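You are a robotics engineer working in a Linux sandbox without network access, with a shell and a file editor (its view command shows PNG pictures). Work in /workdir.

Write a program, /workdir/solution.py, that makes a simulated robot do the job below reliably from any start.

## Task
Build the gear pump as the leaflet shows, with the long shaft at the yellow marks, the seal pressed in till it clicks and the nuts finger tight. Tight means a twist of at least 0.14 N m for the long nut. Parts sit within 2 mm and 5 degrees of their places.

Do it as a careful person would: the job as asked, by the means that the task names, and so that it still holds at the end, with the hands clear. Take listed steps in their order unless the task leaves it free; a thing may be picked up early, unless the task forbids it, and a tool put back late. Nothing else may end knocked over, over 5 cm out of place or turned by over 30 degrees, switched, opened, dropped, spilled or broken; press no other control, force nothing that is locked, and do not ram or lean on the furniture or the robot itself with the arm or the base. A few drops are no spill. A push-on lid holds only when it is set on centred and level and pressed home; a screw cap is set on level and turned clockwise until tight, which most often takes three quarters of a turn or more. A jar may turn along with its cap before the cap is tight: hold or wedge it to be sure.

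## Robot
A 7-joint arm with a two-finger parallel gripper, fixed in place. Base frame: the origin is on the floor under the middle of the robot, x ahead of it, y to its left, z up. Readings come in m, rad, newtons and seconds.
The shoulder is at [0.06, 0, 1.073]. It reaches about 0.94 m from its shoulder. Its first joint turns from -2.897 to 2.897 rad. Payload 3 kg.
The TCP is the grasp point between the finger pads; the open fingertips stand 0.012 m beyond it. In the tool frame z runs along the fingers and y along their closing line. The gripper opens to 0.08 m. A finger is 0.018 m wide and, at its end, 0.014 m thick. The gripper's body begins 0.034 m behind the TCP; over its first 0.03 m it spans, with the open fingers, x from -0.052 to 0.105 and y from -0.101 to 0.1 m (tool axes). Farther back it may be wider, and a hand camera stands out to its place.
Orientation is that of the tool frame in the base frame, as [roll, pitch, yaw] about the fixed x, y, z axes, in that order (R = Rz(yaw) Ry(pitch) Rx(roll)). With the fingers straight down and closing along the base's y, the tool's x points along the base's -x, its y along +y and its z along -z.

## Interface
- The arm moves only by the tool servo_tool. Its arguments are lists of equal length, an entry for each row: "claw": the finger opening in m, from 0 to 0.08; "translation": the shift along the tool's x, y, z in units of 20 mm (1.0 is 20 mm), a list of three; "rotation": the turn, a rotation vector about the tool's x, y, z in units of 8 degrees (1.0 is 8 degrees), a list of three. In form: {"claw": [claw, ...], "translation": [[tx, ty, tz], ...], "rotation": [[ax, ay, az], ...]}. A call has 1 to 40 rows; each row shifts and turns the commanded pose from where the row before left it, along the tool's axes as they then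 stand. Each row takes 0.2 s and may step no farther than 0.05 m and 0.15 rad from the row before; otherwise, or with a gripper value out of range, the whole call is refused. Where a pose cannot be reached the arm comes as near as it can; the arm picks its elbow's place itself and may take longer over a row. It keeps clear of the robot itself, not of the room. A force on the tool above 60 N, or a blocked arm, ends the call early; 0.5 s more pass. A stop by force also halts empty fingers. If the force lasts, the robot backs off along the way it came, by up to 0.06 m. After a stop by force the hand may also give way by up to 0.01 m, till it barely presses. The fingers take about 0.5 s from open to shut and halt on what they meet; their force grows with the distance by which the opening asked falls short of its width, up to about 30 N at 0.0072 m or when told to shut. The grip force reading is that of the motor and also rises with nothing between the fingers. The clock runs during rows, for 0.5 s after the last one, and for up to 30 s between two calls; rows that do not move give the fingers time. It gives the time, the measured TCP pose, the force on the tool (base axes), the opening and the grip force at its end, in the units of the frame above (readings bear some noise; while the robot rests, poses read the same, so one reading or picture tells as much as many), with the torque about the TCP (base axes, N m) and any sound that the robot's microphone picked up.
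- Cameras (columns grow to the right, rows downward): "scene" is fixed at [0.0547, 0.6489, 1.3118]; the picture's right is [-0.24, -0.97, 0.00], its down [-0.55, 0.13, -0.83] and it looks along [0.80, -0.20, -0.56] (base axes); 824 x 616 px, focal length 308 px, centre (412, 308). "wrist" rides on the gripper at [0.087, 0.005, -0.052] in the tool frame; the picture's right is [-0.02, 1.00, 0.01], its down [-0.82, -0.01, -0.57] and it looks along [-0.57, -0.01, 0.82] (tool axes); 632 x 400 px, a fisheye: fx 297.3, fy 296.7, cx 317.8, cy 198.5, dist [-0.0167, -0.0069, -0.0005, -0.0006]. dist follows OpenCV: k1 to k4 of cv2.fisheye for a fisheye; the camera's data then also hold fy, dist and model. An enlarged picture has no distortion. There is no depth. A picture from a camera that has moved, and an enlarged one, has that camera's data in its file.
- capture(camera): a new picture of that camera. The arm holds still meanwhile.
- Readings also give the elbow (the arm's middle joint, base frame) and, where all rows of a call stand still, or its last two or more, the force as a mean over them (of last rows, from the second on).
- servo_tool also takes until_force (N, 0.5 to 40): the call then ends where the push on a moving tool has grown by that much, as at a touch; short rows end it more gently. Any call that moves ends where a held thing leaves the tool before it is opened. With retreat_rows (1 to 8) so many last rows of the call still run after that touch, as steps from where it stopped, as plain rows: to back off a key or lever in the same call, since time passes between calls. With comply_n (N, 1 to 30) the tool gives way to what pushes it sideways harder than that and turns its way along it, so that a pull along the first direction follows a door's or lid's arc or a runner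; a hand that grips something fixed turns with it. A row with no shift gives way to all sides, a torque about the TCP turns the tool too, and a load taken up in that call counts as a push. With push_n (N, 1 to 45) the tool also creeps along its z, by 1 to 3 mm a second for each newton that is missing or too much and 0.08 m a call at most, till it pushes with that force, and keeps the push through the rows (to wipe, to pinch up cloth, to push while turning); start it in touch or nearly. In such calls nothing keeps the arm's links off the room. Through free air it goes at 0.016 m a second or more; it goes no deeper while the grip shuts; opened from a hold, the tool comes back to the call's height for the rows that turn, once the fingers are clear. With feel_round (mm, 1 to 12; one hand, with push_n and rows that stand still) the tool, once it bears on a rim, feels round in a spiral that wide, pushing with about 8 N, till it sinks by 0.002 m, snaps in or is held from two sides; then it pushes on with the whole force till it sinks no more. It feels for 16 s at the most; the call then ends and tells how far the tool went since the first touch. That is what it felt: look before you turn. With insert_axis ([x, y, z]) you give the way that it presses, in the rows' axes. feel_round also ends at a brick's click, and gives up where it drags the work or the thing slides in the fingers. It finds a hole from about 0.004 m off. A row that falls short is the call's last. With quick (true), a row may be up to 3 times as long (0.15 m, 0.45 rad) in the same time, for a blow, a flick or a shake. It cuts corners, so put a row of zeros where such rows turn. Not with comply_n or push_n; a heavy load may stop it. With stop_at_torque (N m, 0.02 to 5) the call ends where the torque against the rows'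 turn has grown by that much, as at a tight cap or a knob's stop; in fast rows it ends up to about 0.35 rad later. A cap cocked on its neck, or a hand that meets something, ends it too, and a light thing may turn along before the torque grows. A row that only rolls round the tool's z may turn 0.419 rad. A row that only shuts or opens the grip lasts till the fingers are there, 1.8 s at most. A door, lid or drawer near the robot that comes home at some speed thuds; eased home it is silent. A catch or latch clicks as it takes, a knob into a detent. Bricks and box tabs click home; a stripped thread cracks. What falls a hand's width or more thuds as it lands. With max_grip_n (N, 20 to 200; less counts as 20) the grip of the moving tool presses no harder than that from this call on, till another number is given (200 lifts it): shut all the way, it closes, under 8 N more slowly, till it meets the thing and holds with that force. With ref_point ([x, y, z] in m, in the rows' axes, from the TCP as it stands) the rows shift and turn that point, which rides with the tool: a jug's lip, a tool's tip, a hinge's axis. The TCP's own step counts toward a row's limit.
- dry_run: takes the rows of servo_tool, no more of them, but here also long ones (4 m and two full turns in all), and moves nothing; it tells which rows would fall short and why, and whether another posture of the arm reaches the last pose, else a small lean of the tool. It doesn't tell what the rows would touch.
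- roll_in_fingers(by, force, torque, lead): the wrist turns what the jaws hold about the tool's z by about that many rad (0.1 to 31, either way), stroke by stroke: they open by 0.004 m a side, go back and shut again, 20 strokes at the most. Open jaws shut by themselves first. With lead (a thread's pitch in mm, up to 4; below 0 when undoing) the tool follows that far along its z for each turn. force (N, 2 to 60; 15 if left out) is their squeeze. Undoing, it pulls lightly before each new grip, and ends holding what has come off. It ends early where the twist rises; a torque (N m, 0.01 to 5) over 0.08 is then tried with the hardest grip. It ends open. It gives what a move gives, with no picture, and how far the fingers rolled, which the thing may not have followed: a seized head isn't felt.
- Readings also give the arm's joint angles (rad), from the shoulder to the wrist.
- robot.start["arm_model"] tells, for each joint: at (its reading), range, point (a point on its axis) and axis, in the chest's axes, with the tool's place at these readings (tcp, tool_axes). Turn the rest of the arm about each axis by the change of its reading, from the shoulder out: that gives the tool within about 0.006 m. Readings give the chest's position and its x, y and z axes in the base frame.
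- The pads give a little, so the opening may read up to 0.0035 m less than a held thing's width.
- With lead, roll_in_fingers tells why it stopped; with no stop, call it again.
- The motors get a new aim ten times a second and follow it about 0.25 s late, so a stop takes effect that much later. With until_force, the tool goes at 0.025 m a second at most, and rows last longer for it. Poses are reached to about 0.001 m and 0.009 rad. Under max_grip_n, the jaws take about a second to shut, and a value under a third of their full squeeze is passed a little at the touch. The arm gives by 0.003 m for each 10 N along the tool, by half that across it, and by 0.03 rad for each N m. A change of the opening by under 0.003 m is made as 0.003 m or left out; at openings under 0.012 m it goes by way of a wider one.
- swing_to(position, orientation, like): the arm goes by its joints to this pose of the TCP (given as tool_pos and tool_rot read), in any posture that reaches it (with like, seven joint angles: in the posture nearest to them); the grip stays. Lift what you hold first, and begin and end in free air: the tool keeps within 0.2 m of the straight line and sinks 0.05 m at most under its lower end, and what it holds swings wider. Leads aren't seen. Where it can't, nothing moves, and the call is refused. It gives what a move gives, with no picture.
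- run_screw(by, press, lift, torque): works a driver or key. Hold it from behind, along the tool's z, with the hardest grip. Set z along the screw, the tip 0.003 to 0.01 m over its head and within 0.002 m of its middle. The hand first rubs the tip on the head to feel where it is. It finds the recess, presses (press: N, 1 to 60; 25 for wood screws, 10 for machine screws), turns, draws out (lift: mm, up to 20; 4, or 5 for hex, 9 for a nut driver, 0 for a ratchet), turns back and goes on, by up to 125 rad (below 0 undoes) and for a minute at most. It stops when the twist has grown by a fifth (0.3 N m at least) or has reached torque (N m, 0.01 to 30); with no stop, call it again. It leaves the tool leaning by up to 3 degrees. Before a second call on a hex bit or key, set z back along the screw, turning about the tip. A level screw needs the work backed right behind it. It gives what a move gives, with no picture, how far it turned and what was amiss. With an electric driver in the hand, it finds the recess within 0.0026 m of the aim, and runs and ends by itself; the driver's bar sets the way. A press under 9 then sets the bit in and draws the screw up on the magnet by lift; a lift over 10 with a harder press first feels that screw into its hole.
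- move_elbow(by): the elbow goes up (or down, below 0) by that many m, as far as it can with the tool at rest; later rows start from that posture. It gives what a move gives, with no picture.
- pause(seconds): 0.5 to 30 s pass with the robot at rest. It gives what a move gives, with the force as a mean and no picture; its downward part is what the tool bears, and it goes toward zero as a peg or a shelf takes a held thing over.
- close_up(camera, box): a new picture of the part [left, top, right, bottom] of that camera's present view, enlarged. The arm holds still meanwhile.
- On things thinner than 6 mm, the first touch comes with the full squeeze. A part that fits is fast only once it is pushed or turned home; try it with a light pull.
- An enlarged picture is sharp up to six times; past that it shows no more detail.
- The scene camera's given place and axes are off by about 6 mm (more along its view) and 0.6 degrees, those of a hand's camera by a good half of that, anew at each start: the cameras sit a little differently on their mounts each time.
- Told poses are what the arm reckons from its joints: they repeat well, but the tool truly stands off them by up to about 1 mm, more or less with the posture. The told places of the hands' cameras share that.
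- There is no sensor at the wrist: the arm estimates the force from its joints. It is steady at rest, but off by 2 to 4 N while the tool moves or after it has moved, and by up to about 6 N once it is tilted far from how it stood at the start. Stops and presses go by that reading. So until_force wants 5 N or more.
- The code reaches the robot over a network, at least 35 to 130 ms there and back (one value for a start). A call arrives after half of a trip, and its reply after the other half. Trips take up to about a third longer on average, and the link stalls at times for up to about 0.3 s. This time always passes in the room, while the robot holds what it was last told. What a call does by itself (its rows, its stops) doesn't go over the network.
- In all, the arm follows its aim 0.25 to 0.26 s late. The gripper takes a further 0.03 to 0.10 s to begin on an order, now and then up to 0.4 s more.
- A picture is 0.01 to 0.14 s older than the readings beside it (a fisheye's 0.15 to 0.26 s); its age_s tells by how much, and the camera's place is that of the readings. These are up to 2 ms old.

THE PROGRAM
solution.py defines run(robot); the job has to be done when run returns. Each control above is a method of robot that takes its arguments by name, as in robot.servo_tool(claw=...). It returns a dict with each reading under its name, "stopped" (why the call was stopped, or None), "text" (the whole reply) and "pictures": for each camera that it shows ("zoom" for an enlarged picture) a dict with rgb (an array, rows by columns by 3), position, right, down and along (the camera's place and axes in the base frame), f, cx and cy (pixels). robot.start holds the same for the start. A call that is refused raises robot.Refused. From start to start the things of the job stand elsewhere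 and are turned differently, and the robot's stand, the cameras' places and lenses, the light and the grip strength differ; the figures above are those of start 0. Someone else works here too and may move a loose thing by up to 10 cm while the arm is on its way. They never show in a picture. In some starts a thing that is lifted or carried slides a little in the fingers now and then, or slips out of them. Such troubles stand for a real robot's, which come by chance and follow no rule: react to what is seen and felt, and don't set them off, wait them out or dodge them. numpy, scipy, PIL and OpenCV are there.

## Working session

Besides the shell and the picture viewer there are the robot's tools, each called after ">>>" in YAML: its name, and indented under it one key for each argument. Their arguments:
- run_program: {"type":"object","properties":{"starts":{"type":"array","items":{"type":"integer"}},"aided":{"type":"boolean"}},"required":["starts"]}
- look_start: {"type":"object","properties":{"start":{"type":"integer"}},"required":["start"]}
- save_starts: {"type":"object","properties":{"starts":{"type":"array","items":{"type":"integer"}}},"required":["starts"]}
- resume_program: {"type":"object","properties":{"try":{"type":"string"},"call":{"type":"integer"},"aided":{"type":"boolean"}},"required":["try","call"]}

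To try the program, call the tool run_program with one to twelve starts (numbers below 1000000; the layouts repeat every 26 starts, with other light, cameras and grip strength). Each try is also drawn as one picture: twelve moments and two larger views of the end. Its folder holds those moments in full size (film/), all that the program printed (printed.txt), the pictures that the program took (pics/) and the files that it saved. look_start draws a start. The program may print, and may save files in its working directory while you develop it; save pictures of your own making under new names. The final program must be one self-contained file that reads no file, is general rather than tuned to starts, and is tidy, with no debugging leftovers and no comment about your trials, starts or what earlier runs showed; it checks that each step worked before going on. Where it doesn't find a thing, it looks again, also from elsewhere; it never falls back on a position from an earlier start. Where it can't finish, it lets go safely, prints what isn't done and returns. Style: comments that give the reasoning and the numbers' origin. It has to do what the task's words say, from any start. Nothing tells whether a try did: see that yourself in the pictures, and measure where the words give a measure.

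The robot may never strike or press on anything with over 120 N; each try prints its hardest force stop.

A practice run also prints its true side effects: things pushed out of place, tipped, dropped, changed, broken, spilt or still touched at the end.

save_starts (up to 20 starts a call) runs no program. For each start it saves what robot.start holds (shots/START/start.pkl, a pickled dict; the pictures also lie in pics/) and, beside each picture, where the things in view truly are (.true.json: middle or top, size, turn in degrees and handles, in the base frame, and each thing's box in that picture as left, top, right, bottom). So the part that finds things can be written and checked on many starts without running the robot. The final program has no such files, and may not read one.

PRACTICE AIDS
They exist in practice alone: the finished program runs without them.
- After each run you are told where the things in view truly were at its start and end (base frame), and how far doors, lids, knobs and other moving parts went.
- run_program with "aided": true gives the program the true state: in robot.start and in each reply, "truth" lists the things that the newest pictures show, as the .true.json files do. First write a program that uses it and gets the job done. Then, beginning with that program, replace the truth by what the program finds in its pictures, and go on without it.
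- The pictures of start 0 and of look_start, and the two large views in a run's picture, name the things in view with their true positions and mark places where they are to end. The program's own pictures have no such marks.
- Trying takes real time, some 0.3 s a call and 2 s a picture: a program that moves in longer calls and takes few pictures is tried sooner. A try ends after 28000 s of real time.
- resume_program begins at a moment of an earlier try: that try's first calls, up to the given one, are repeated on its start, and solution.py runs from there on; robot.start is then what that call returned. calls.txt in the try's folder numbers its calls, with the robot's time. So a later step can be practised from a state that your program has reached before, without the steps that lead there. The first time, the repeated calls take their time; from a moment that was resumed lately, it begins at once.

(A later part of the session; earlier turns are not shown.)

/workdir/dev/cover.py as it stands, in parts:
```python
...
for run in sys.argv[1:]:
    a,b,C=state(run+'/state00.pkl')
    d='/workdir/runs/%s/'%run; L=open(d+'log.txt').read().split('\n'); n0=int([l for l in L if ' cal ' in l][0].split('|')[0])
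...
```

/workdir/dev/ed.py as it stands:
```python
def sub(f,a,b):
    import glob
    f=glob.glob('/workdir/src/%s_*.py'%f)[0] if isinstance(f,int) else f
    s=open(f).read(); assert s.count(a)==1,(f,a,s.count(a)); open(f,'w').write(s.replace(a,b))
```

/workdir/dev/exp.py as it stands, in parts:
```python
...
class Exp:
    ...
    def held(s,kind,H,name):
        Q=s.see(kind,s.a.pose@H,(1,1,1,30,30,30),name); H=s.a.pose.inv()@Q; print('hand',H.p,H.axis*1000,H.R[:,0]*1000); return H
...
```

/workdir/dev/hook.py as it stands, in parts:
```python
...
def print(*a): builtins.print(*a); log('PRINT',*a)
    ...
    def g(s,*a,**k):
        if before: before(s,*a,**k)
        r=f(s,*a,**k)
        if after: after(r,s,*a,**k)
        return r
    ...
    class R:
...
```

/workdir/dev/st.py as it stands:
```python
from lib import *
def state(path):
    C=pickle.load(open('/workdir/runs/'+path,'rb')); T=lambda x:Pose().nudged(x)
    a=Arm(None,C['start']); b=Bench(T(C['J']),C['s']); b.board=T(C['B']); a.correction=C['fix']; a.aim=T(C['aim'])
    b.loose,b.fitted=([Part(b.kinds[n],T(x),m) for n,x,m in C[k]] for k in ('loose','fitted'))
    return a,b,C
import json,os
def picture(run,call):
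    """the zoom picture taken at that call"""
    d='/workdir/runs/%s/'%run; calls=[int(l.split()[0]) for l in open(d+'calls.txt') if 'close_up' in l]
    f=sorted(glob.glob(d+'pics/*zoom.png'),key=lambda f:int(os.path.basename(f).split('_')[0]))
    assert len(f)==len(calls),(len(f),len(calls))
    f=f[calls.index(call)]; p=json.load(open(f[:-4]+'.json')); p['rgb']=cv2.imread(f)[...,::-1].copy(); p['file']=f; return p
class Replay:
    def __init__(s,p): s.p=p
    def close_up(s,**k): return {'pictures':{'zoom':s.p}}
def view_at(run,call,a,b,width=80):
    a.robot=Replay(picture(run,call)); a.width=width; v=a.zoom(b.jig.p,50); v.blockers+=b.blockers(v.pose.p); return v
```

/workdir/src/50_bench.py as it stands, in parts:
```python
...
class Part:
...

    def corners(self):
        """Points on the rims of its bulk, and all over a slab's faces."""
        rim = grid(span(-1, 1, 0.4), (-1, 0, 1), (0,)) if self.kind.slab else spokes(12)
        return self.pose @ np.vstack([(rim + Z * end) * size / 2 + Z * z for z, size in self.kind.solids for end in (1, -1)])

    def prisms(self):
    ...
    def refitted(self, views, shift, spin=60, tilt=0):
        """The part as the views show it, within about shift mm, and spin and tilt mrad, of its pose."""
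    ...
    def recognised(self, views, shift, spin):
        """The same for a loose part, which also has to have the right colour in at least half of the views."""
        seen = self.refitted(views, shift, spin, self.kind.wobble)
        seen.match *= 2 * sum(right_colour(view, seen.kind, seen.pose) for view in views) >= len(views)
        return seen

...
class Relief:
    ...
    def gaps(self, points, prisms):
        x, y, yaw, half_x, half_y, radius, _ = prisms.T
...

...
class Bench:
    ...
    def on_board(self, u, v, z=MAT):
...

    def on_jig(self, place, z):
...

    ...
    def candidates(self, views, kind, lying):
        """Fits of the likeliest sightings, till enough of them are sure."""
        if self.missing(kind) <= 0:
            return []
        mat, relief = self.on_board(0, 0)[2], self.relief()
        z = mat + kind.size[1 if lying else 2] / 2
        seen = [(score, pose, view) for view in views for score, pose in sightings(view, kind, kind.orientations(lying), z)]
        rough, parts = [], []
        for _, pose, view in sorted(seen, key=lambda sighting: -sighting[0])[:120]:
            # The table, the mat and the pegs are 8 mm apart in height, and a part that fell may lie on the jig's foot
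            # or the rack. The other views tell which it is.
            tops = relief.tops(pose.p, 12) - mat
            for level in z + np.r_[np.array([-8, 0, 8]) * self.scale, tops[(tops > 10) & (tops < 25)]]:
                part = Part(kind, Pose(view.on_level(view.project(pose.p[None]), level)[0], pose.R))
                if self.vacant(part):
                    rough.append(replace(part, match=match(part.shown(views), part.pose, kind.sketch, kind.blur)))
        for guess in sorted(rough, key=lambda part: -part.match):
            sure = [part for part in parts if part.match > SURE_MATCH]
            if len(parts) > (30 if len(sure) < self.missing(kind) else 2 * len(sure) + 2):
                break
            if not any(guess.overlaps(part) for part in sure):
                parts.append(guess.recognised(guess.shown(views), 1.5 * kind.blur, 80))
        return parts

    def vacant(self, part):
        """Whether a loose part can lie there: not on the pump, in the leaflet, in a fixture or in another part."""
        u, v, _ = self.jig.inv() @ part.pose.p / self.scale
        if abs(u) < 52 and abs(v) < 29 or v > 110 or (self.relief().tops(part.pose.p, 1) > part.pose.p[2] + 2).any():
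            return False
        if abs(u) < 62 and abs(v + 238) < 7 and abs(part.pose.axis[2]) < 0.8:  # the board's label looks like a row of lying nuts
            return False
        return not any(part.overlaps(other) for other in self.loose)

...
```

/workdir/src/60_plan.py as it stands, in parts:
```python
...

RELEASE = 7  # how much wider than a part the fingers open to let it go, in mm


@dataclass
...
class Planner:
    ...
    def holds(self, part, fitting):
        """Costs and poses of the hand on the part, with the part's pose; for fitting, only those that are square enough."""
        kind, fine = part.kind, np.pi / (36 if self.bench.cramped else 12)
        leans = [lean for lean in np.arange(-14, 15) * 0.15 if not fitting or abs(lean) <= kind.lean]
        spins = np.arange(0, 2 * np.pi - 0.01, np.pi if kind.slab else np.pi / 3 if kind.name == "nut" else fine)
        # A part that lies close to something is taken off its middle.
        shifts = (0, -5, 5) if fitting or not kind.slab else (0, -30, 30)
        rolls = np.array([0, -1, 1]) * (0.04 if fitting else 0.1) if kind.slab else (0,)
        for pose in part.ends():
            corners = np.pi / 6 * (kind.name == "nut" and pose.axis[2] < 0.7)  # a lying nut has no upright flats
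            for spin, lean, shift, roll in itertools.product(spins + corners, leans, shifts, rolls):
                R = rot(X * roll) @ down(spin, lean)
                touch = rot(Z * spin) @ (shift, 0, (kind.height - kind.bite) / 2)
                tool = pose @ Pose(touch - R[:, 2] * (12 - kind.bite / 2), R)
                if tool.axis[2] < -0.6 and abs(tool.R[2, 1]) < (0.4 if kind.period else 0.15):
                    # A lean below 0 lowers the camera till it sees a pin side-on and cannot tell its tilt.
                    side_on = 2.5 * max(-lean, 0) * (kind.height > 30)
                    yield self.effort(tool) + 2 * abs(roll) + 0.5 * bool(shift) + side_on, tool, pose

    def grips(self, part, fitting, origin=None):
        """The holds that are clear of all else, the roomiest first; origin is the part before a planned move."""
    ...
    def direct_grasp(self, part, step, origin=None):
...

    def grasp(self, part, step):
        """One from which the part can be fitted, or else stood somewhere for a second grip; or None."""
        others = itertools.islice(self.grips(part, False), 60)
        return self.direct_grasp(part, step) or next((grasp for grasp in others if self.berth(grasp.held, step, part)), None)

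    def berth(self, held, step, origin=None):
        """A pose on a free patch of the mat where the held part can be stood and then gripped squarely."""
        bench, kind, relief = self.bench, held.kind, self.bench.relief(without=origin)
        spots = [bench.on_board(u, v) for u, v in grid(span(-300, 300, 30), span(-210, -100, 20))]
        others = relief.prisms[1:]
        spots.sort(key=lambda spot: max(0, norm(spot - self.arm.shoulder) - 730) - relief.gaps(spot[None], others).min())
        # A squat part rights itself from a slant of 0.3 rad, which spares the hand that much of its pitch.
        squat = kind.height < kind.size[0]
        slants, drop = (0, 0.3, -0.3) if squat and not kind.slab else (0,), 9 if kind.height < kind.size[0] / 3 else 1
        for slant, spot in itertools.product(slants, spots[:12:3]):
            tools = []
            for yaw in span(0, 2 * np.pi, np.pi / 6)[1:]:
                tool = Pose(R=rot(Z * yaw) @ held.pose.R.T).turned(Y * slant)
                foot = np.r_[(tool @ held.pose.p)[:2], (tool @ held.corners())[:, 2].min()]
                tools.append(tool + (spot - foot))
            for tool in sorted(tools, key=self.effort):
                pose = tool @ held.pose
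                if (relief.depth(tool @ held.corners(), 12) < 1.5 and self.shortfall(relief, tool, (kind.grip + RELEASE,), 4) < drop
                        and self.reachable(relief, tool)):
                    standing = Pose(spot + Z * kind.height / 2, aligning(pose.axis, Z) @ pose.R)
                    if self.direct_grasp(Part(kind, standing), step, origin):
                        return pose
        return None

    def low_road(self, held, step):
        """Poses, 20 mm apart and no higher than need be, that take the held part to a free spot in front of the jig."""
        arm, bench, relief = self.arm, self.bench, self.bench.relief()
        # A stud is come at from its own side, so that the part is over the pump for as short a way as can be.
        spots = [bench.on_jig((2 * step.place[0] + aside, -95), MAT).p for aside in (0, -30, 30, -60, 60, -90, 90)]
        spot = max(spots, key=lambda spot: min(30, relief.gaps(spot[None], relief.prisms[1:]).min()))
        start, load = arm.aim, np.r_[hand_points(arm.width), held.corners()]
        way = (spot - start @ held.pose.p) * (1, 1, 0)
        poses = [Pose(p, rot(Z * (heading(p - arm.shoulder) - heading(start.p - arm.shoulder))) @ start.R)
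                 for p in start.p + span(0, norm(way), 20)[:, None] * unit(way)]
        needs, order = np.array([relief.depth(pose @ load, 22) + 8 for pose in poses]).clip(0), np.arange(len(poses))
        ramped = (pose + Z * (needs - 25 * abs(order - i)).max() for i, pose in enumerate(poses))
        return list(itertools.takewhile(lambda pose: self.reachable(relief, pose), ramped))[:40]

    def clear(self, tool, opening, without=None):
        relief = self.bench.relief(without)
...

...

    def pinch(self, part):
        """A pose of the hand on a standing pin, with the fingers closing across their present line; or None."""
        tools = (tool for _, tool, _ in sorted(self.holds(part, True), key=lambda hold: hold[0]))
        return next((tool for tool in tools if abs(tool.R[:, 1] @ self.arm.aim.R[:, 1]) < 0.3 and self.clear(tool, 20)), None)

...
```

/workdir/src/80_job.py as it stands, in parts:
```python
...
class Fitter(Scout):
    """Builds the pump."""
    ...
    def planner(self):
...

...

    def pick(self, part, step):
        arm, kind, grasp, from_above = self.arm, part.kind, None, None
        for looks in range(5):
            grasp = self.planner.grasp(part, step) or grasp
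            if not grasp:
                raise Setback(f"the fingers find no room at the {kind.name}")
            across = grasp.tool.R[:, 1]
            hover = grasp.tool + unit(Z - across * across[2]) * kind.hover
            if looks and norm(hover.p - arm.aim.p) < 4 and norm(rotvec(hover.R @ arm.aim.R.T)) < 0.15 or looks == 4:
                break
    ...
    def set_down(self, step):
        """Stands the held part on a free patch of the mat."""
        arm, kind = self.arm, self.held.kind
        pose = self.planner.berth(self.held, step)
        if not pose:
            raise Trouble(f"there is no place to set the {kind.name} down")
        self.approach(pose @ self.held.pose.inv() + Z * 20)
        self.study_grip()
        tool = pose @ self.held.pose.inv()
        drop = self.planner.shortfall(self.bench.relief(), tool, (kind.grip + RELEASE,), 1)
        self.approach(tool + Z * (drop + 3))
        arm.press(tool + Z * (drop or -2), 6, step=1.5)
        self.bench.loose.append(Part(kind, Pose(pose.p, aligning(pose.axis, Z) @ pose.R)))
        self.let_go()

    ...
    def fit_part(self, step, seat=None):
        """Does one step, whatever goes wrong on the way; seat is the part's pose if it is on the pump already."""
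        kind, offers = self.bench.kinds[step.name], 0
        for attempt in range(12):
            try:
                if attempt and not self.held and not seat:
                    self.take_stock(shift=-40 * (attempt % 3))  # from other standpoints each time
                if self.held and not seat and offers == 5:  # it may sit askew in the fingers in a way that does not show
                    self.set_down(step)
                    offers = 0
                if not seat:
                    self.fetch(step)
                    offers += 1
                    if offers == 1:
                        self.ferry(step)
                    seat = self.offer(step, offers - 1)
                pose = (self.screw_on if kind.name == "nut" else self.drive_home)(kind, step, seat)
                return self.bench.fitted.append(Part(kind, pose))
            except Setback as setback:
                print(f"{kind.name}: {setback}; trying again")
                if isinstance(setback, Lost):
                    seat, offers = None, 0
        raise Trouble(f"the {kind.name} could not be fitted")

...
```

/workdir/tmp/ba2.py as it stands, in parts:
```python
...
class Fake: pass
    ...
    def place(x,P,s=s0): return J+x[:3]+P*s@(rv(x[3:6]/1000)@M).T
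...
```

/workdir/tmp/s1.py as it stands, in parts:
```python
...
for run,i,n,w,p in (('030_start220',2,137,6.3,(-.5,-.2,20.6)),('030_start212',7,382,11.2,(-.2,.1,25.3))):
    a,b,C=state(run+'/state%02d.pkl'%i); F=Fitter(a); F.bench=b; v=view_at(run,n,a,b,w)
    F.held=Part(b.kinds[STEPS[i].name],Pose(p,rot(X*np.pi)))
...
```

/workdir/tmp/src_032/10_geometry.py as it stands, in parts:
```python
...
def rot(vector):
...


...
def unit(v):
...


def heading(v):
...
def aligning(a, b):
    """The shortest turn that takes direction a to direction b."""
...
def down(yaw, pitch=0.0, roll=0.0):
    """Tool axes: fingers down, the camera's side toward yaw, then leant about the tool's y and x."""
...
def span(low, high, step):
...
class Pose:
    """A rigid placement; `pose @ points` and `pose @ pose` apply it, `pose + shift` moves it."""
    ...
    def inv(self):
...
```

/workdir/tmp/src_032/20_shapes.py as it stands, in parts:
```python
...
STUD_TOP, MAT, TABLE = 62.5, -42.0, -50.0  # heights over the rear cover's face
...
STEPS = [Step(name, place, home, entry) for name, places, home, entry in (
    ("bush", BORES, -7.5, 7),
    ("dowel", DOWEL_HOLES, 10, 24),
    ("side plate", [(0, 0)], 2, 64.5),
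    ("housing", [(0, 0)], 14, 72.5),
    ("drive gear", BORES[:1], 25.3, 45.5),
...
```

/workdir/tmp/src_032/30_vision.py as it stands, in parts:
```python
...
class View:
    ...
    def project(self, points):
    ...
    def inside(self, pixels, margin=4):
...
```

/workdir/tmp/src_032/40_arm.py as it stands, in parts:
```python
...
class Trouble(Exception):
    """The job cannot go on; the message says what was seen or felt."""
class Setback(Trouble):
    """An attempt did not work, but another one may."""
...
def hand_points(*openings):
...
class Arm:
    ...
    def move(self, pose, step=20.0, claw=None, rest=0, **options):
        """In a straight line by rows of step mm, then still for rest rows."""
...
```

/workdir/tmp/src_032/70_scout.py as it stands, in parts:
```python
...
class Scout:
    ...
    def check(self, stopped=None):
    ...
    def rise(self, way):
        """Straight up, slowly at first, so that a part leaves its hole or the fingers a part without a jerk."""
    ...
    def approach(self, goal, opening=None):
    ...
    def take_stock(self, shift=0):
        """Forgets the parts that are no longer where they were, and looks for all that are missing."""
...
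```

View /workdir/tmp/a.png

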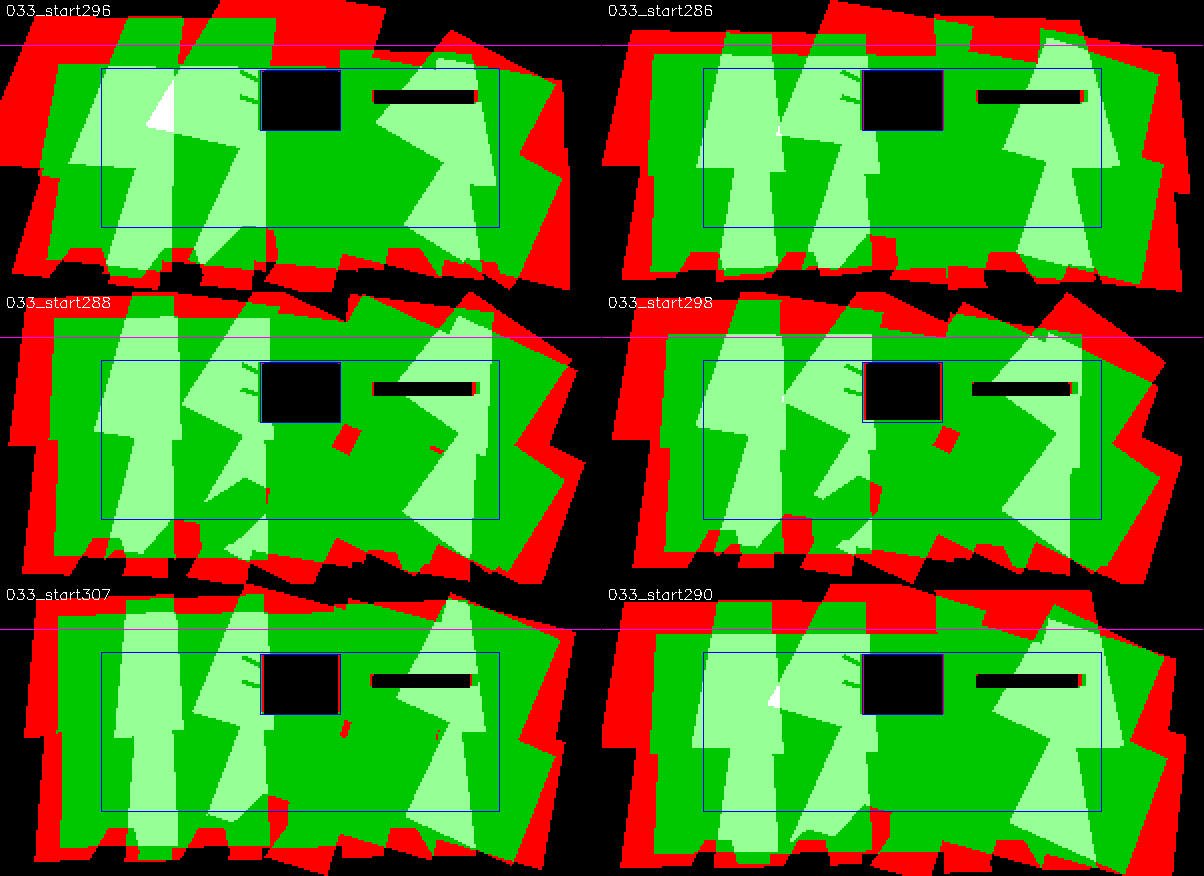

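```bash
cd /workdir; for s in 286 290 293 298 288 295 307 299; do echo "== $s"; dev/lg 033_start$s | grep "DROP [^p]\|TRUE\|PRINT" | sed 's/[()]//g; s/\.,/,/g' | cut -c1-260 | awk '/DROP/{buf=""} {buf=buf"\n"$0} END{print buf}' | sed -n 2,7p; done
```

```text
== 286
401|532|917 DROP housing at [-19.1 -96.5 32.1]
404|539|925 PRINT housing: the housing slipped out of the fingers; trying again
435|563|959 TRUE [[-11, -97, -32], 0] MINE [[-11, -96, -32], 0, 0.9]
435|563|970 PRINT housing: the fingers find no room at the housing; trying again
465|601|1004 TRUE [[-11, -97, -32], 0] MINE [[-11, -96, -32], 0, 0.9]
465|601|1013 PRINT housing: the fingers find no room at the housing; trying again
== 290
331|511|1023 DROP side plate at [-78.4 -45.6 75.9]
334|516|1028 PRINT side plate: the side plate slipped out of the fingers; trying again
364|536|1063 TRUE [[-40, -71, -27], 17, [-310, 13, -31], 0] MINE [[-311, 13, -32], 0, 0.87, [-40, -72, -28], 16, 0.75]
501|732|1568 PRINT side plate: the fingers find no room at the side plate; trying again
532|759|1595 TRUE [[-40, -73, -28], 17, [-310, 13, -32], 0, [-310, 12, -1], 0, [58, -94, 25], 0, [59, -95, 81], 0, [-0, -1, 97], 0, [-0, -1, 62], 0, [-0, -1, 57], 0, [-0, -1, 44], 0, [-0, -1, 37], 0, [-0, -1, 24], 0, [-0, -1, 13], 0, [-0, -1, 1], 0] MINE [[-40
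532|759|1605 PRINT side plate: the fingers find no room at the side plate; trying again
== 293
340|430|765 DROP side plate at [-33.8 -71.7 76.6]
343|435|771 PRINT side plate: the side plate slipped out of the fingers; trying again
374|454|812 TRUE [[-37, -90, -39], 0, [-307, 13, -32], 0] MINE [[-306, 12, -31], 0, 0.87, [-37, -90, -39], 0, 0.85]
495|629|1278 PRINT side plate: the fingers find no room at the side plate; trying again
526|657|1306 TRUE [[-37, -90, -38], 0, [-307, 13, -31], 0, [-306, 12, 1], 0, [58, -92, 28], 0, [58, -93, 82], 0, [-0, -0, 98], 0, [1, -0, 66], 0, [-0, -0, 60], 0, [0, -1, 51], 0, [0, 1, 44], 0, [1, -0, 30], 0, [1, -0, 23], 0, [0, -1, 15], 0, [0, 1, 3], 0, [-0,
526|657|1315 PRINT side plate: the fingers find no room at the side plate; trying again
== 298
220|310|511 DROP dowel at [0.7 -83 95.9]
223|314|514 PRINT dowel: the dowel slipped out of the fingers; trying again
283|423|627 TRUE [[1, 20, 10], 0, [-23, -74, -36], 90] MINE [[-23, -74, -36], 90, 0.49]
283|423|643 PRINT dowel: the fingers find no room at the dowel; trying again
313|458|679 TRUE [[1, 20, 10], 0, [-23, -74, -36], 90] MINE [[-23, -74, -36], 90, 0.49]
313|458|700 PRINT dowel: the fingers find no room at the dowel; trying again
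== 288
187|288|512 DROP dowel at [1.5 -86.7 96.5]
190|292|517 PRINT dowel: the dowel slipped out of the fingers; trying again
250|388|619 TRUE [[1, 20, 10], 1, [-28, -94, -36], 90, [-41, -99, -36], 90] MINE [[-40, -99, -37], 88, 0.5]
250|388|645 PRINT dowel: the fingers find no room at the dowel; trying again
280|434|687 TRUE [[1, 20, 10], 1, [-41, -99, -36], 90] MINE [[-40, -99, -37], 88, 0.5]
280|434|721 PRINT dowel: the fingers find no room at the dowel; trying again
== 295
256|346|630 DROP dowel at [297.2 -4.3 13.7]
259|350|634 PRINT dowel: the dowel slipped out of the fingers; trying again
320|430|741 TRUE [[0, 21, 10], 1, [271, -0, -19], 90] MINE [[271, -1, -18], 95, 0.54]
320|430|778 PRINT dowel: the fingers find no room at the dowel; trying again
350|473|820 TRUE [[0, 21, 10], 1, [271, -0, -19], 90] MINE [[271, -1, -18], 95, 0.54]
350|473|860 PRINT dowel: the fingers find no room at the dowel; trying again
== 307
283|418|854 DROP drive gear at [139.9 -2.4 31.1]
286|422|858 PRINT drive gear: the drive gear slipped out of the fingers; trying again
340|499|948 TRUE [[84, -1, -21], 78] MINE []
340|499|948 PRINT drive gear: no drive gear is to be seen; trying again
394|577|1037 TRUE [[84, -1, -21], 78] MINE []
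394|577|1037 PRINT drive gear: no drive gear is to be seen; trying again
== 299sed: can't read /workdir/runs/033_start299/log.txt: No such file or directory
```

```bash
cd /workdir; cat > dev/lastview.py <<'E'
from st import *
ims=[]
for spec in sys.argv[1:]:
    run,u,v=spec.split(','); a,b,C=state(run+'/state00.pkl'); d='/workdir/runs/%s/'%run
    calls=[int(l.split()[0]) for l in open(d+'calls.txt') if 'close_up' in l]; p=b.jig@np.array([float(u),float(v),-35]); best=None
    for c in calls[-30:]:
        V=view_at(run,c,a,b); px=V.project(p)
        if V.inside(px,60) and V.f/norm(V.pose.p-p)<5:
            sc=norm(px-316)
            if best is None or sc<best[0]: best=sc,V,px
    _,V,px=best; im=cv2.getRectSubPix(V.rgb[...,::-1].copy(),(380,380),tuple(map(float,px))); cv2.putText(im,run,(5,20),0,0.6,(0,0,255),2); ims.append(im)
while len(ims)%4: ims.append(ims[0]*0)
cv2.imwrite('/workdir/tmp/a.png',np.vstack([np.hstack(ims[i:i+4]) for i in range(0,len(ims),4)]))
E
sed -n '/^class Kind/,$p' src/20_shapes.py
```

```text
class Kind:
    name: str
    size: np.ndarray
    grip: float  # its width between the fingers
    bite: float  # how much of its height, from the top, the fingers cover
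    lean: float  # how far the hand may be pitched against its axis while fitting it
    drop: float  # how far above its home it may be let go: it must be well on its guide by then
    period: float  # the turn about its axis after which it is the same again; 0 if it is round
    two_way: bool  # whether either end may be up
    outline: np.ndarray

    @property
    def height(self):
        return self.size[2]

    @property
    def slab(self):
        return self.size[0] > 1.5 * self.size[1]

    @property
    def blur(self):
        """How far off a template may lie and still be matched."""
        return max(0.8, self.size[0] / 35)

    @property
    def hover(self):
        """From how far above its grip the hand looks at it."""
        return self.bite + 14

    @property
    def wobble(self):
        """About how far, in mrad, it may tilt over the mat's edge without toppling."""
        return min(200, 4000 / self.height)

    @property
    def sketch(self):
        return self.outline[::len(self.outline) // 260 * 2 + 1]

    @property
    def solids(self):
        """Its bulk as blocks or cylinders: the height of each one's middle, and its size."""
        if "gear" not in self.name:
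            return [(0, self.size)]
        scale = self.grip / 12
        return [(0, np.r_[self.grip, self.grip, self.height]), (26.7 * scale - self.height / 2, np.r_[32, 32, 20] * scale)]

    def orientations(self, lying):
        """The ways in which it may rest, in turns fine enough for a template."""
        if lying:
            whole, step = np.pi if self.two_way else 2 * np.pi, 4 * self.blur / self.size.max()
            return [rot(Z * yaw) @ rot(X * np.pi / 2) for yaw in span(0, whole, step)[1:]]
        return [rot(Z * yaw) for yaw in span(0, self.period, 4 * self.blur / self.size[0])[bool(self.period):]]

    def at_scale(self, scale):
        return replace(self, size=np.array(self.size) * scale, grip=self.grip * scale, bite=self.bite * scale,
                       outline=scaled(self.outline, scale))


KINDS = [
    Kind("bush", (18, 18, 13.5), 18, 5.5, 0.35, 10.5, 0, True, ring_outline(13.5, 9, 0.75, 6.2, 0.7)),
    Kind("dowel", (8, 8, 48), 8, 15, 0.5, 8, 0, True, np.r_[both_ends(rod_end(24, 4, 1)), flanks(4, -21, 21, 16)]),
    Kind("side plate", (104, 58, 4), 58, 9, 0.2, 17, np.pi, True, slab_outline(4, (DOWEL_HOLES, 4.2), (BORES, 6.3))),
    Kind("housing", (104, 58, 20), 58, 16, 0.2, 6, np.pi, True, housing_outline()),
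    Kind("drive gear", (32, 32, 76), 12, 15, 0.35, 10, np.pi / 5, False, gear_outline(76)),
    Kind("idler gear", (32, 32, 53.6), 12, 12, 0.35, 10, np.pi / 5, False, gear_outline(53.6)),
    Kind("cover", (104, 58, 22), 58, 17, 0.2, 3, 2 * np.pi, False, cover_outline()),
    Kind("seal", (21.5, 21.5, 10), 21.5, 6, 0.35, 7, 0, True, ring_outline(10, 10.75, 1.0, 6.3, 0.65)),
    Kind("washer", (18, 18, 4), 18, 5, 0.2, 5, 0, True, ring_outline(4, 9, 0.35, 4.4, 0.55)),
    Kind("nut", (15, 15, 14), 13, 12, 0, 5, np.pi / 3, True, nut_outline()),
]


@dataclass
class Step:
    name: str
    place: tuple
    home: float  # the height of the part's middle when it is home
    entry: float  # and when it first meets what guides it there


# The leaflet's steps; the nuts go on crosswise.
STEPS = [Step(name, place, home, entry) for name, places, home, entry in (
    ("bush", BORES, -7.5, 7),
    ("dowel", DOWEL_HOLES, 10, 24),
    ("side plate", [(0, 0)], 2, 64.5),
    ("housing", [(0, 0)], 14, 72.5),
    ("drive gear", BORES[:1], 25.3, 45.5),
    ("idler gear", BORES[1:], 13.8, 34),
    ("side plate", [(0, 0)], 25.8, 65.5),
    ("cover", [(0, 0)], 38.8, 74.5),
    ("seal", BORES[:1], 47, 68.5),
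    ("washer", STUDS, 51.5, 64.5),
    ("nut", [STUDS[i] for i in (0, 3, 1, 2)], 60.6, 69.5),
) for place in places]
```

```bash
cd /workdir; ls runs | grep 033; TO=200 dev/py dev/lastview.py 033_start286,-11,-90 033_start290,-40,-70 033_start293,-37,-85 033_start298,-23,-74 033_start288,-40,-90 033_start295,271,0 033_start307,84,0
```

```text
033_start286
033_start287
033_start288
033_start289
033_start290
033_start292
033_start293
033_start295
033_start296
033_start298
033_start301
033_start307
```

View /workdir/tmp/a.png

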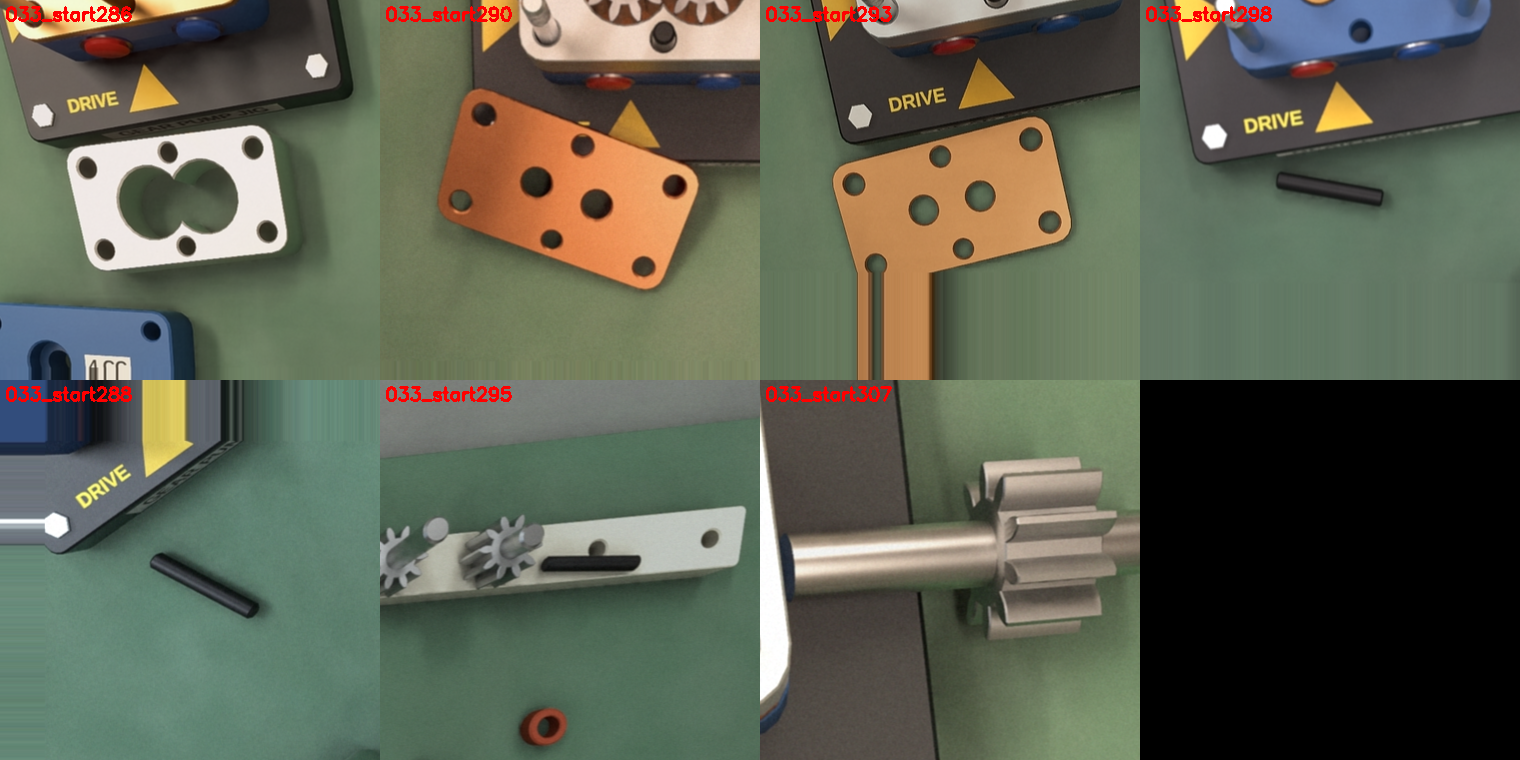

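```bash
cd /workdir; for d in runs/02[89]_* runs/03[0-3]_*; do [ -f $d/log.txt ] && awk -v d=$(basename $d) '/ pick /{p=$0} / held /{h=$1} /DROP [^p]/{skip=1} /  ! /{e=$0} /slipped out/{ if(!skip) print d, "|", p, "|", h, "|", e, "|", $3; skip=0}' $d/log.txt; done | sed 's/[()]//g' | cut -c1-330
```

```text
030_start211 | 380|509|1294  pick [234.3 -71.6 -34.2] | 392|526|1310 | 392|526|1310   ! swing_to the held thing left the tool; the commanded pose is now the measured one stopped: the held thing left the tool; the commanded pose is now the measured one [ 75.8 -14.6  90. ] [0.1, 1.5, -0.6] 0.0 | seal:
030_start213 | 329|472|823  pick [157.4   6.   -2.4] | 337|488|845 | 337|488|845   ! servo_tool stopped in row 5: the held thing left the tool; the commanded pose is now the measured one stopped in row 5: the held thing left the tool; the commanded pose is now the measured one [157.9   6.6  64.6] [-0.5, -0.5, -1.4] 0.0 | drive
030_start215 | 501|701|1614  pick [-270.5 -178.9  -30.8] | 512|717|1636 | 512|717|1636   ! servo_tool stopped in row 3: the held thing left the tool; the commanded pose is now the measured one heard: thud | stopped in row 3: the held thing left the tool; the commanded pose is now the measured one [-270.3 -178.7   85.8] [-0.7, 0.
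031_start244 | 382|534|1323  pick [-307.2   13.9  -31.2] | 390|547|1362 | 390|547|1362   ! servo_tool stopped in row 5: the held thing left the tool; the commanded pose is now the measured one stopped in row 5: the held thing left the tool; the commanded pose is now the measured one [-306.8   13.1   10.6] [-0.5, -0.1, 0.2] 0.0 |
031_start244 | 421|570|1405  pick [-307.6   14.4  -31.5] | 431|593|1456 | 431|593|1456   ! servo_tool stopped in row 4: the held thing left the tool; the commanded pose is now the measured one heard: thud | stopped in row 4: the held thing left the tool; the commanded pose is now the measured one [-307.2   14.7   90.3] [0.1, 0.2
032_start266 | 364|502|1035  pick [ -76.3 -253.3  -30.8] | 375|519|1091 | 375|519|1091   ! servo_tool stopped in row 4: the held thing left the tool; the commanded pose is now the measured one stopped in row 4: the held thing left the tool; the commanded pose is now the measured one [ -76.8 -253.    93.2] [1.8, 0.9, -1.1] 0.0014
032_start266 | 496|670|1676  pick [-216.1 -177.3  -29.9] | 508|687|1730 | 508|687|1730   ! swing_to the held thing left the tool; the commanded pose is now the measured one stopped: the held thing left the tool; the commanded pose is now the measured one [-16.1  -5.5  90.8] [1.5, -0.9, -0.7] 0.0 | washer:
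032_start268 | 449|628|1886  pick [-164.7 -172.   -29.4] | 460|644|1942 | 460|644|1942   ! servo_tool stopped in row 3: the held thing left the tool; the commanded pose is now the measured one stopped in row 3: the held thing left the tool; the commanded pose is now the measured one [-164.2 -172.4   84.1] [0.5, 0.4, -0.3] 0.0 | 
032_start274 | 757|1146|4767  pick [ 347.1 -113.   -34.6] | 769|1163|4789 | 769|1163|4789   ! swing_to the held thing left the tool; the commanded pose is now the measured one heard: thud | stopped: the held thing left the tool; the commanded pose is now the measured one [ 42.9 -13.2  93.9] [-0.1, 4.2, 0.7] 0.0 | nut:
032_start277 | 629|925|3683  pick [ 257.9 -238.3  -34. ] | 640|940|3710 | 640|940|3710   ! servo_tool stopped in row 4: the held thing left the tool; the commanded pose is now the measured one stopped in row 4: the held thing left the tool; the commanded pose is now the measured one [ 256.9 -239.1   79.5] [0.2, 0.6, 0.8] 0.0 | n
032_start279 | 233|311|639  pick [-399.7 -117.2  -32.6] | 245|329|666 | 245|329|666   ! swing_to the held thing left the tool; the commanded pose is now the measured one stopped: the held thing left the tool; the commanded pose is now the measured one [-48.7  -0.4 108.5] [1.7, -3.1, -0.2] 0.0 | housing:
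032_start280 | 202|285|601  pick [-171.    12.1  -31.9] | 210|298|620 | 210|298|620   ! servo_tool stopped in row 5: the held thing left the tool; the commanded pose is now the measured one stopped in row 5: the held thing left the tool; the commanded pose is now the measured one [-171.8   12.9    3.3] [0.3, 0.2, 0.7] 0.0 | side
032_start280 | 241|320|664  pick [-171.5   12.6  -31.5] | 251|342|689 | 251|342|689   ! servo_tool stopped in row 4: the held thing left the tool; the commanded pose is now the measured one stopped in row 4: the held thing left the tool; the commanded pose is now the measured one [-171.7   11.9   86.6] [-1.4, 0.4, -0.3] 0.0195 |
033_start286 | 90|131|339  pick [ 248.6 -181.1  -34.8] | 103|154|366 | 103|154|366   ! swing_to the held thing left the tool; the commanded pose is now the measured one heard: thud | stopped: the held thing left the tool; the commanded pose is now the measured one [ 29.8 -79.3  95.4] [-0.7, 1.2, -0.2] 0.0 | bush:
```

```bash
cd /workdir; cp -r src tmp/src_033; cat dev/ed.py; cat > tmp/e.py <<'E'
from ed import sub
# survey standpoints and far limit
sub(80,"self.take_stock(shift=-40 * (attempt % 3))  # from other standpoints each time","self.take_stock(shift=(10, 60, -50)[attempt % 3])  # from other standpoints each time")
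sub(50,"or v > 110 or","or v > 135 or")
# lying parts may lean on something
sub(50,'''    def corners(self):
        """Points on the rims''','''    @property
    def lying(self):
        return abs(self.pose.axis[2]) < 0.7

    def settled(self, floor):
        """The part once it has come to rest, upright or on its side, at that point of a level floor."""
        axis, kind = self.pose.axis, self.kind
        rest, depth = (axis * (1, 1, 0), kind.size[1]) if self.lying else (axis * Z, kind.height)
        return Part(kind, Pose(floor + Z * depth / 2, aligning(axis, unit(rest)) @ self.pose.R))

    def corners(self):
        """Points on the rims''')
sub(50,"seen = self.refitted(views, shift, spin, self.kind.wobble)","seen = self.refitted(views, shift, spin, max(self.kind.wobble, spin * self.lying))")
sub(50,"abs(v + 238) < 7 and abs(part.pose.axis[2]) < 0.8:","abs(v + 238) < 7 and part.lying:")
sub(60,'''corners = np.pi / 6 * (kind.name == "nut" and pose.axis[2] < 0.7)''','''corners = np.pi / 6 * (kind.name == "nut" and part.lying)''')
sub(60,'''    def grasp(self, part, step):
        """One from which the part can be fitted, or else stood somewhere for a second grip; or None."""
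        others = itertools.islice(self.grips(part, False), 60)
        return self.direct_grasp(part, step) or next((grasp for grasp in others if self.berth(grasp.held, step, part)), None)

    def berth(self, held, step, origin=None):
        """A pose on a free patch of the mat where the held part can be stood and then gripped squarely."""
''','''    def righting_grasp(self, part, step, origin=None):
        grasps = itertools.islice(self.grips(part, False, origin), 60)
        return next((grasp for grasp in grasps if self.berth(grasp.held, step, origin or part)), None)

    def grasp(self, part, step):
        """One from which the part can be fitted, or else stood up, or at least laid where there is more room; or None."""
        grasps = itertools.islice(self.grips(part, False), 4 * part.lying)
        return (self.direct_grasp(part, step) or self.righting_grasp(part, step)
                or next((grasp for grasp in grasps if self.berth(grasp.held, step, part, lying=True)), None))

    def berth(self, held, step, origin=None, lying=False):
        """The held part's pose as it is put on a free patch of the mat for a better grip, and the part then; or None."""
''')
sub(60,'''        for slant, spot in itertools.product(slants, spots[:12:3]):
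''','''        for slant, spot in itertools.product((np.pi / 2, -np.pi / 2) if lying else slants, spots[:12:3]):
''')
sub(60,'''                    standing = Pose(spot + Z * kind.height / 2, aligning(pose.axis, Z) @ pose.R)
                    if self.direct_grasp(Part(kind, standing), step, origin):
                        return pose
''','''                    part = Part(kind, pose).settled(spot)
                    if (self.righting_grasp if lying else self.direct_grasp)(part, step, origin):
                        return pose, part
''')
sub(80,'''        """Stands the held part on a free patch of the mat."""
        arm, kind = self.arm, self.held.kind
        pose = self.planner.berth(self.held, step)
        if not pose:
            raise Trouble(f"there is no place to set the {kind.name} down")
''','''        """Puts the held part on a free patch of the mat, upright if the grip allows it."""
        arm, kind = self.arm, self.held.kind
        berth = self.planner.berth(self.held, step) or self.planner.berth(self.held, step, lying=True)
        if not berth:
            raise Trouble(f"there is no place to set the {kind.name} down")
        pose, part = berth
''')
sub(80,'''        self.bench.loose.append(Part(kind, Pose(pose.p, aligning(pose.axis, Z) @ pose.R)))
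''','''        self.bench.loose.append(part)
''')
# road
sub(60,'''        spots = [bench.on_jig((2 * step.place[0] + aside, -95), MAT).p for aside in (0, -30, 30, -60, 60, -90, 90)]
        spot = max(spots, key=lambda spot: min(30, relief.gaps(spot[None], relief.prisms[1:]).min()))
        start, load = arm.aim, np.r_[hand_points(arm.width), held.corners()]
        way = (spot - start @ held.pose.p) * (1, 1, 0)
        poses = [Pose(p, rot(Z * (heading(p - arm.shoulder) - heading(start.p - arm.shoulder))) @ start.R)
                 for p in start.p + span(0, norm(way), 20)[:, None] * unit(way)]
''','''        spots = [bench.on_jig((2 * step.place[0] + aside, -ROAD), MAT).p for aside in (0, -30, 30, -60, 60, -90, 90)]
        spot = max(spots, key=lambda spot: min(45, relief.gaps(spot[None], relief.prisms[1:]).min()))
        start, load = arm.aim, np.r_[hand_points(arm.width), held.corners()]
        u, v, _ = bench.jig.inv() @ start @ held.pose.p / bench.scale
        points = [start.p]
        for goal in [bench.on_jig((np.clip(u, -ROAD, ROAD), -ROAD), MAT).p] * int(v > -ROAD) + [spot]:
            way = (goal - points[-1] - start.R @ held.pose.p) * (1, 1, 0)
            points += list(points[-1] + span(0, norm(way), 20)[1:, None] * unit(way))
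        poses = [Pose(p, rot(Z * (heading(p - arm.shoulder) - heading(start.p - arm.shoulder))) @ start.R) for p in points]
''')
sub(60,'''RELEASE = 7  # how much wider than a part the fingers open to let it go, in mm
''','''RELEASE = 7  # how much wider than a part the fingers open to let it go, in mm
ROAD = 140  # how far in front of the pump's middle the hand, which is 204 mm wide, can turn any way
''')
sub(60,'''    def pinch(self, part):
''','''    def drag(self, part, step):
        """The same for a slab that lies too near something: the open fingertips press on its face, near its front."""
        kind, bench, relief = part.kind, self.bench, self.bench.relief(without=part)
        front = -np.sign(part.pose.R[:, 1] @ bench.board.R[:, 1])
        floor = np.r_[part.pose.p[:2], bench.on_board(0, 0)[2]]
        for way, turn, yaw in itertools.product((40, 60, 80, 110), (0, -0.5, 0.5, -1, 1, -1.5, 1.5), (0, np.pi)):
            end = part.settled(floor - rot(Z * turn) @ bench.board.R[:, 1] * way)
            first, last = (Pose(pose @ (Y * 12 * front) + Z * (kind.height / 2 + 12), down(heading(pose.R[:, 1]) + yaw))
                           for pose in (part.pose, end.pose))
            if (relief.depth(end.corners(), 5) < 1.5 and all(self.clear(tool, 60, part) for tool in (first, last))
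                    and self.direct_grasp(end, step, part)):
                return first, last, end.pose
        return None

    def pinch(self, part):
''')
sub(80,'''                    return part
        raise Setback(f"the fingers find no room at the {step.name}")
''','''                    return part
        for part in parts:
            if self.drag_clear(part, step):
                return part
        raise Setback(f"the fingers find no room at the {step.name}")
''')
sub(80,'''    def pick(self, part, step):
''','''    def drag_clear(self, part, step):
        """Slides a slab that has fallen against the jig out into the open."""
        plan = part.kind.slab and self.planner.drag(part, step)
        if plan:
            first, last, end = plan
            self.approach(first + Z * 5, 60)
            for tool in (first, last):
                self.check(self.arm.move(tool + Z * -4, step=4, rest=2))  # the arm gives by 4 mm under about 8 N
            part.pose = end
            self.rise(25)
        return bool(plan)

    def pick(self, part, step):
''')
E
dev/py tmp/e.py; sed -n '/^def unit/,$p' src/10_geometry.py | head -90
```

```text
def sub(f,a,b):
    import glob
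    f=glob.glob('/workdir/src/%s_*.py'%f)[0] if isinstance(f,int) else f
    s=open(f).read(); assert s.count(a)==1,(f,a,s.count(a)); open(f,'w').write(s.replace(a,b))
def unit(v):
    return v / np.maximum(norm(v, axis=-1, keepdims=True), 1e-12)


def heading(v):
    return np.arctan2(v[1], v[0])


def angle(a, b):
    return np.arctan2(norm(np.cross(a, b)), a @ b)


def wrap(a, period=2 * np.pi):
    return (a + period / 2) % period - period / 2


def aligning(a, b):
    """The shortest turn that takes direction a to direction b."""
    return rot(unit(np.cross(a, b)) * angle(a, b))


def down(yaw, pitch=0.0, roll=0.0):
    """Tool axes: fingers down, the camera's side toward yaw, then leant about the tool's y and x."""
    return rot(Z * yaw) @ rot(X * np.pi) @ rot(Y * pitch) @ rot(X * roll)


def grid(*axes):
    return np.stack(np.meshgrid(*axes, indexing="ij"), -1).reshape(-1, len(axes)).astype(float)


def span(low, high, step):
    return np.linspace(low, high, int(np.ceil((high - low) / step)) + 1)


class Pose:
    """A rigid placement; `pose @ points` and `pose @ pose` apply it, `pose + shift` moves it."""

    def __init__(self, p=(0, 0, 0), R=np.eye(3)):
        self.p, self.R = np.array(p, float), np.array(R, float)

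    def __matmul__(self, other):
        if isinstance(other, Pose):
            return Pose(self @ other.p, self.R @ other.R)
        return self.p + np.asarray(other, float) @ self.R.T

    def __add__(self, shift):
        return Pose(self.p + shift, self.R)

    @property
    def axis(self):
        return self.R[:, 2]

    def inv(self):
        return Pose(-self.p @ self.R, self.R.T)

    def turned(self, vector):
        """Turned about its own axes."""
        return Pose(self.p, self.R @ rot(vector))

    def nudged(self, x):
        """Moved in its own axes by x[:3] mm and x[3:6] mrad (units of like effect, for fitting)."""
        return self @ Pose(x[:3], rot(np.asarray(x[3:6]) / 1000))

    def twist(self):
        return np.r_[self.p, rotvec(self.R) * 1000]


@dataclass
class Box:
    pose: Pose
    half: np.ndarray

    def hides(self, eye, points):
        start = self.pose.inv() @ eye
        rays = self.pose.inv() @ points - start
        crossings = (np.array([-self.half, self.half]) - start)[:, None] / np.where(rays == 0, 1e-9, rays)
        return crossings.min(0).max(1).clip(0) < crossings.max(0).min(1).clip(None, 1)


def box(frame, low, high):
    low, high = np.array(low, float), np.array(high, float)
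    return Box(frame @ Pose((low + high) / 2), abs(high - low) / 2)
```

```bash
cd /workdir; cat > tmp/e.py <<'E'
from ed import sub
sub(60,'''        squat = kind.height < kind.size[0]
        slants, drop = (0, 0.3, -0.3) if squat and not kind.slab else (0,), 9 if kind.height < kind.size[0] / 3 else 1
        for slant, spot in itertools.product((np.pi / 2, -np.pi / 2) if lying else slants, spots[:12:3]):
''','''        squat, flat = kind.height < kind.size[0] and not kind.slab, kind.height < kind.size[0] / 3 or lying
        slants, drop = (np.pi / 2, -np.pi / 2) if lying else (0, 0.3, -0.3) if squat else (0,), 9 if flat else 1
        for slant, spot in itertools.product(slants, spots[:12:3]):
''')
E
dev/py tmp/e.py; cat > dev/t033.py <<'E'
from st import *
for run,st_,c0 in (('286',5,404),('290',8,334),('293',8,343),('298',3,223),('288',3,190),('295',3,259),('307',6,286)):
    run='033_start'+run; a,b,C=state(run+'/state%02d.pkl'%st_); d='/workdir/runs/%s/'%run; step=STEPS[st_]
    calls=[c for c in (int(l.split()[0]) for l in open(d+'calls.txt') if 'close_up' in l) if c>c0][:32]
    V=[view_at(run,c,a,b) for c in calls]; S=Fitter(a); S.bench=b; S.survey=lambda shift:V[:20]; old=list(b.loose)
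    def inspect(part):
        for i in range(20,len(V)-1,2):
            if norm(V[i].project(part.pose.p)-V[i].size/2)<60 and V[i].f>1500: return part.recognised(V[i:i+2],2.5,200)
        return replace(part,match=0.2)
    S.inspect=inspect; S.take_stock(); P=S.planner
    for p in b.loose:
        if p not in old:
            t=time.time(); g=P.grasp(p,step); r=None
            if g: r=P.berth(g.held,step,p) or P.berth(g.held,step,p,True); r=r and ((b.jig.inv()@r[1].pose.p).round(),(b.jig.R.T@r[1].pose.axis).round(2))
            elif p.kind.slab: r=P.drag(p,step); r=r and [(b.jig.inv()@x.p).round() for x in r]
            print(run,p.kind.name,'%.2f'%p.match,(b.jig.inv()@p.pose.p).round(),(b.jig.R.T@p.pose.axis).round(2),g and g.tool.axis.round(2),r,'%.0fs'%(time.time()-t),flush=True)
E
TO=500 dev/py dev/t033.py
```

```text
033_start286 housing 0.90 [-11 -96 -32] [0 0 1] None [array([-12., -108., -10]), array([39., -140., -10]), array([39., -128., -32])] 3s
```

```bash
cd /workdir; ls runs/033_start29[038] runs/033_start307 runs/033_start288 runs/033_start295| grep "state\|runs" | tr '\n' ' '; cat dev/py; ps aux | grep python | head -5
```

```text
runs/033_start288: state00.pkl state01.pkl state02.pkl state03.pkl runs/033_start290: state00.pkl state01.pkl state02.pkl state03.pkl state04.pkl state05.pkl state06.pkl state07.pkl state08.pkl runs/033_start293: state00.pkl state01.pkl state02.pkl state03.pkl state04.pkl state05.pkl state06.pkl state07.pkl state08.pkl runs/033_start295: state00.pkl state01.pkl state02.pkl state03.pkl runs/033_start298: state00.pkl state01.pkl state02.pkl state03.pkl runs/033_start307: state00.pkl state01.pkl state02.pkl state03.pkl state04.pkl state05.pkl state06.pkl #!/bin/bash
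cd /workdir; OPENBLAS_NUM_THREADS=1 PYTHONPATH=$PYTHONPATH:/workdir/dev timeout ${TO:-500} python3 "$@" 2>&1 | sed -u 's/  */ /g; s/\. / /g; s/\.\]/]/g; s/np.float64//g; s/\[ /[/g'
agent    11871  0.0  0.0   4320  2648 ?        S    06:24   0:00 grep python
```

```bash
cd /workdir; time (TO=450 dev/py dev/t033.py)
```

```text
033_start286 housing 0.90 [-11 -96 -32] [0 0 1] None [array([-12., -108., -10]), array([39., -140., -10]), array([39., -128., -32])] 2s
real	1m35.135s
user	1m34.635s
sys	0m0.587s
```

```bash
cd /workdir; sed -i 's/old=list(b.loose)/b.loose=[p for p in b.loose if p.kind.name!=step.name]; old=list(b.loose)/' dev/t033.py; sed -i "s/('286',5,404),('290',8,334),('293',8,343)/('290',8,501),('293',8,495)/" dev/t033.py; time (TO=450 dev/py dev/t033.py)
```

```text
033_start290 side plate 0.76 [-40 -72 -27] [0 -0.28 0.96] None [array([-44., -83., -16]), array([-44., -143., -26]), array([-40., -132., -40])] 2s
033_start293 side plate 0.86 [-37 -91 -38] [0 0 1] None [array([-37., -103., -24]), array([-70., -124., -25]), array([-71., -112., -39])] 3s
real	1m41.374s
user	1m41.059s
sys	0m0.464s
```

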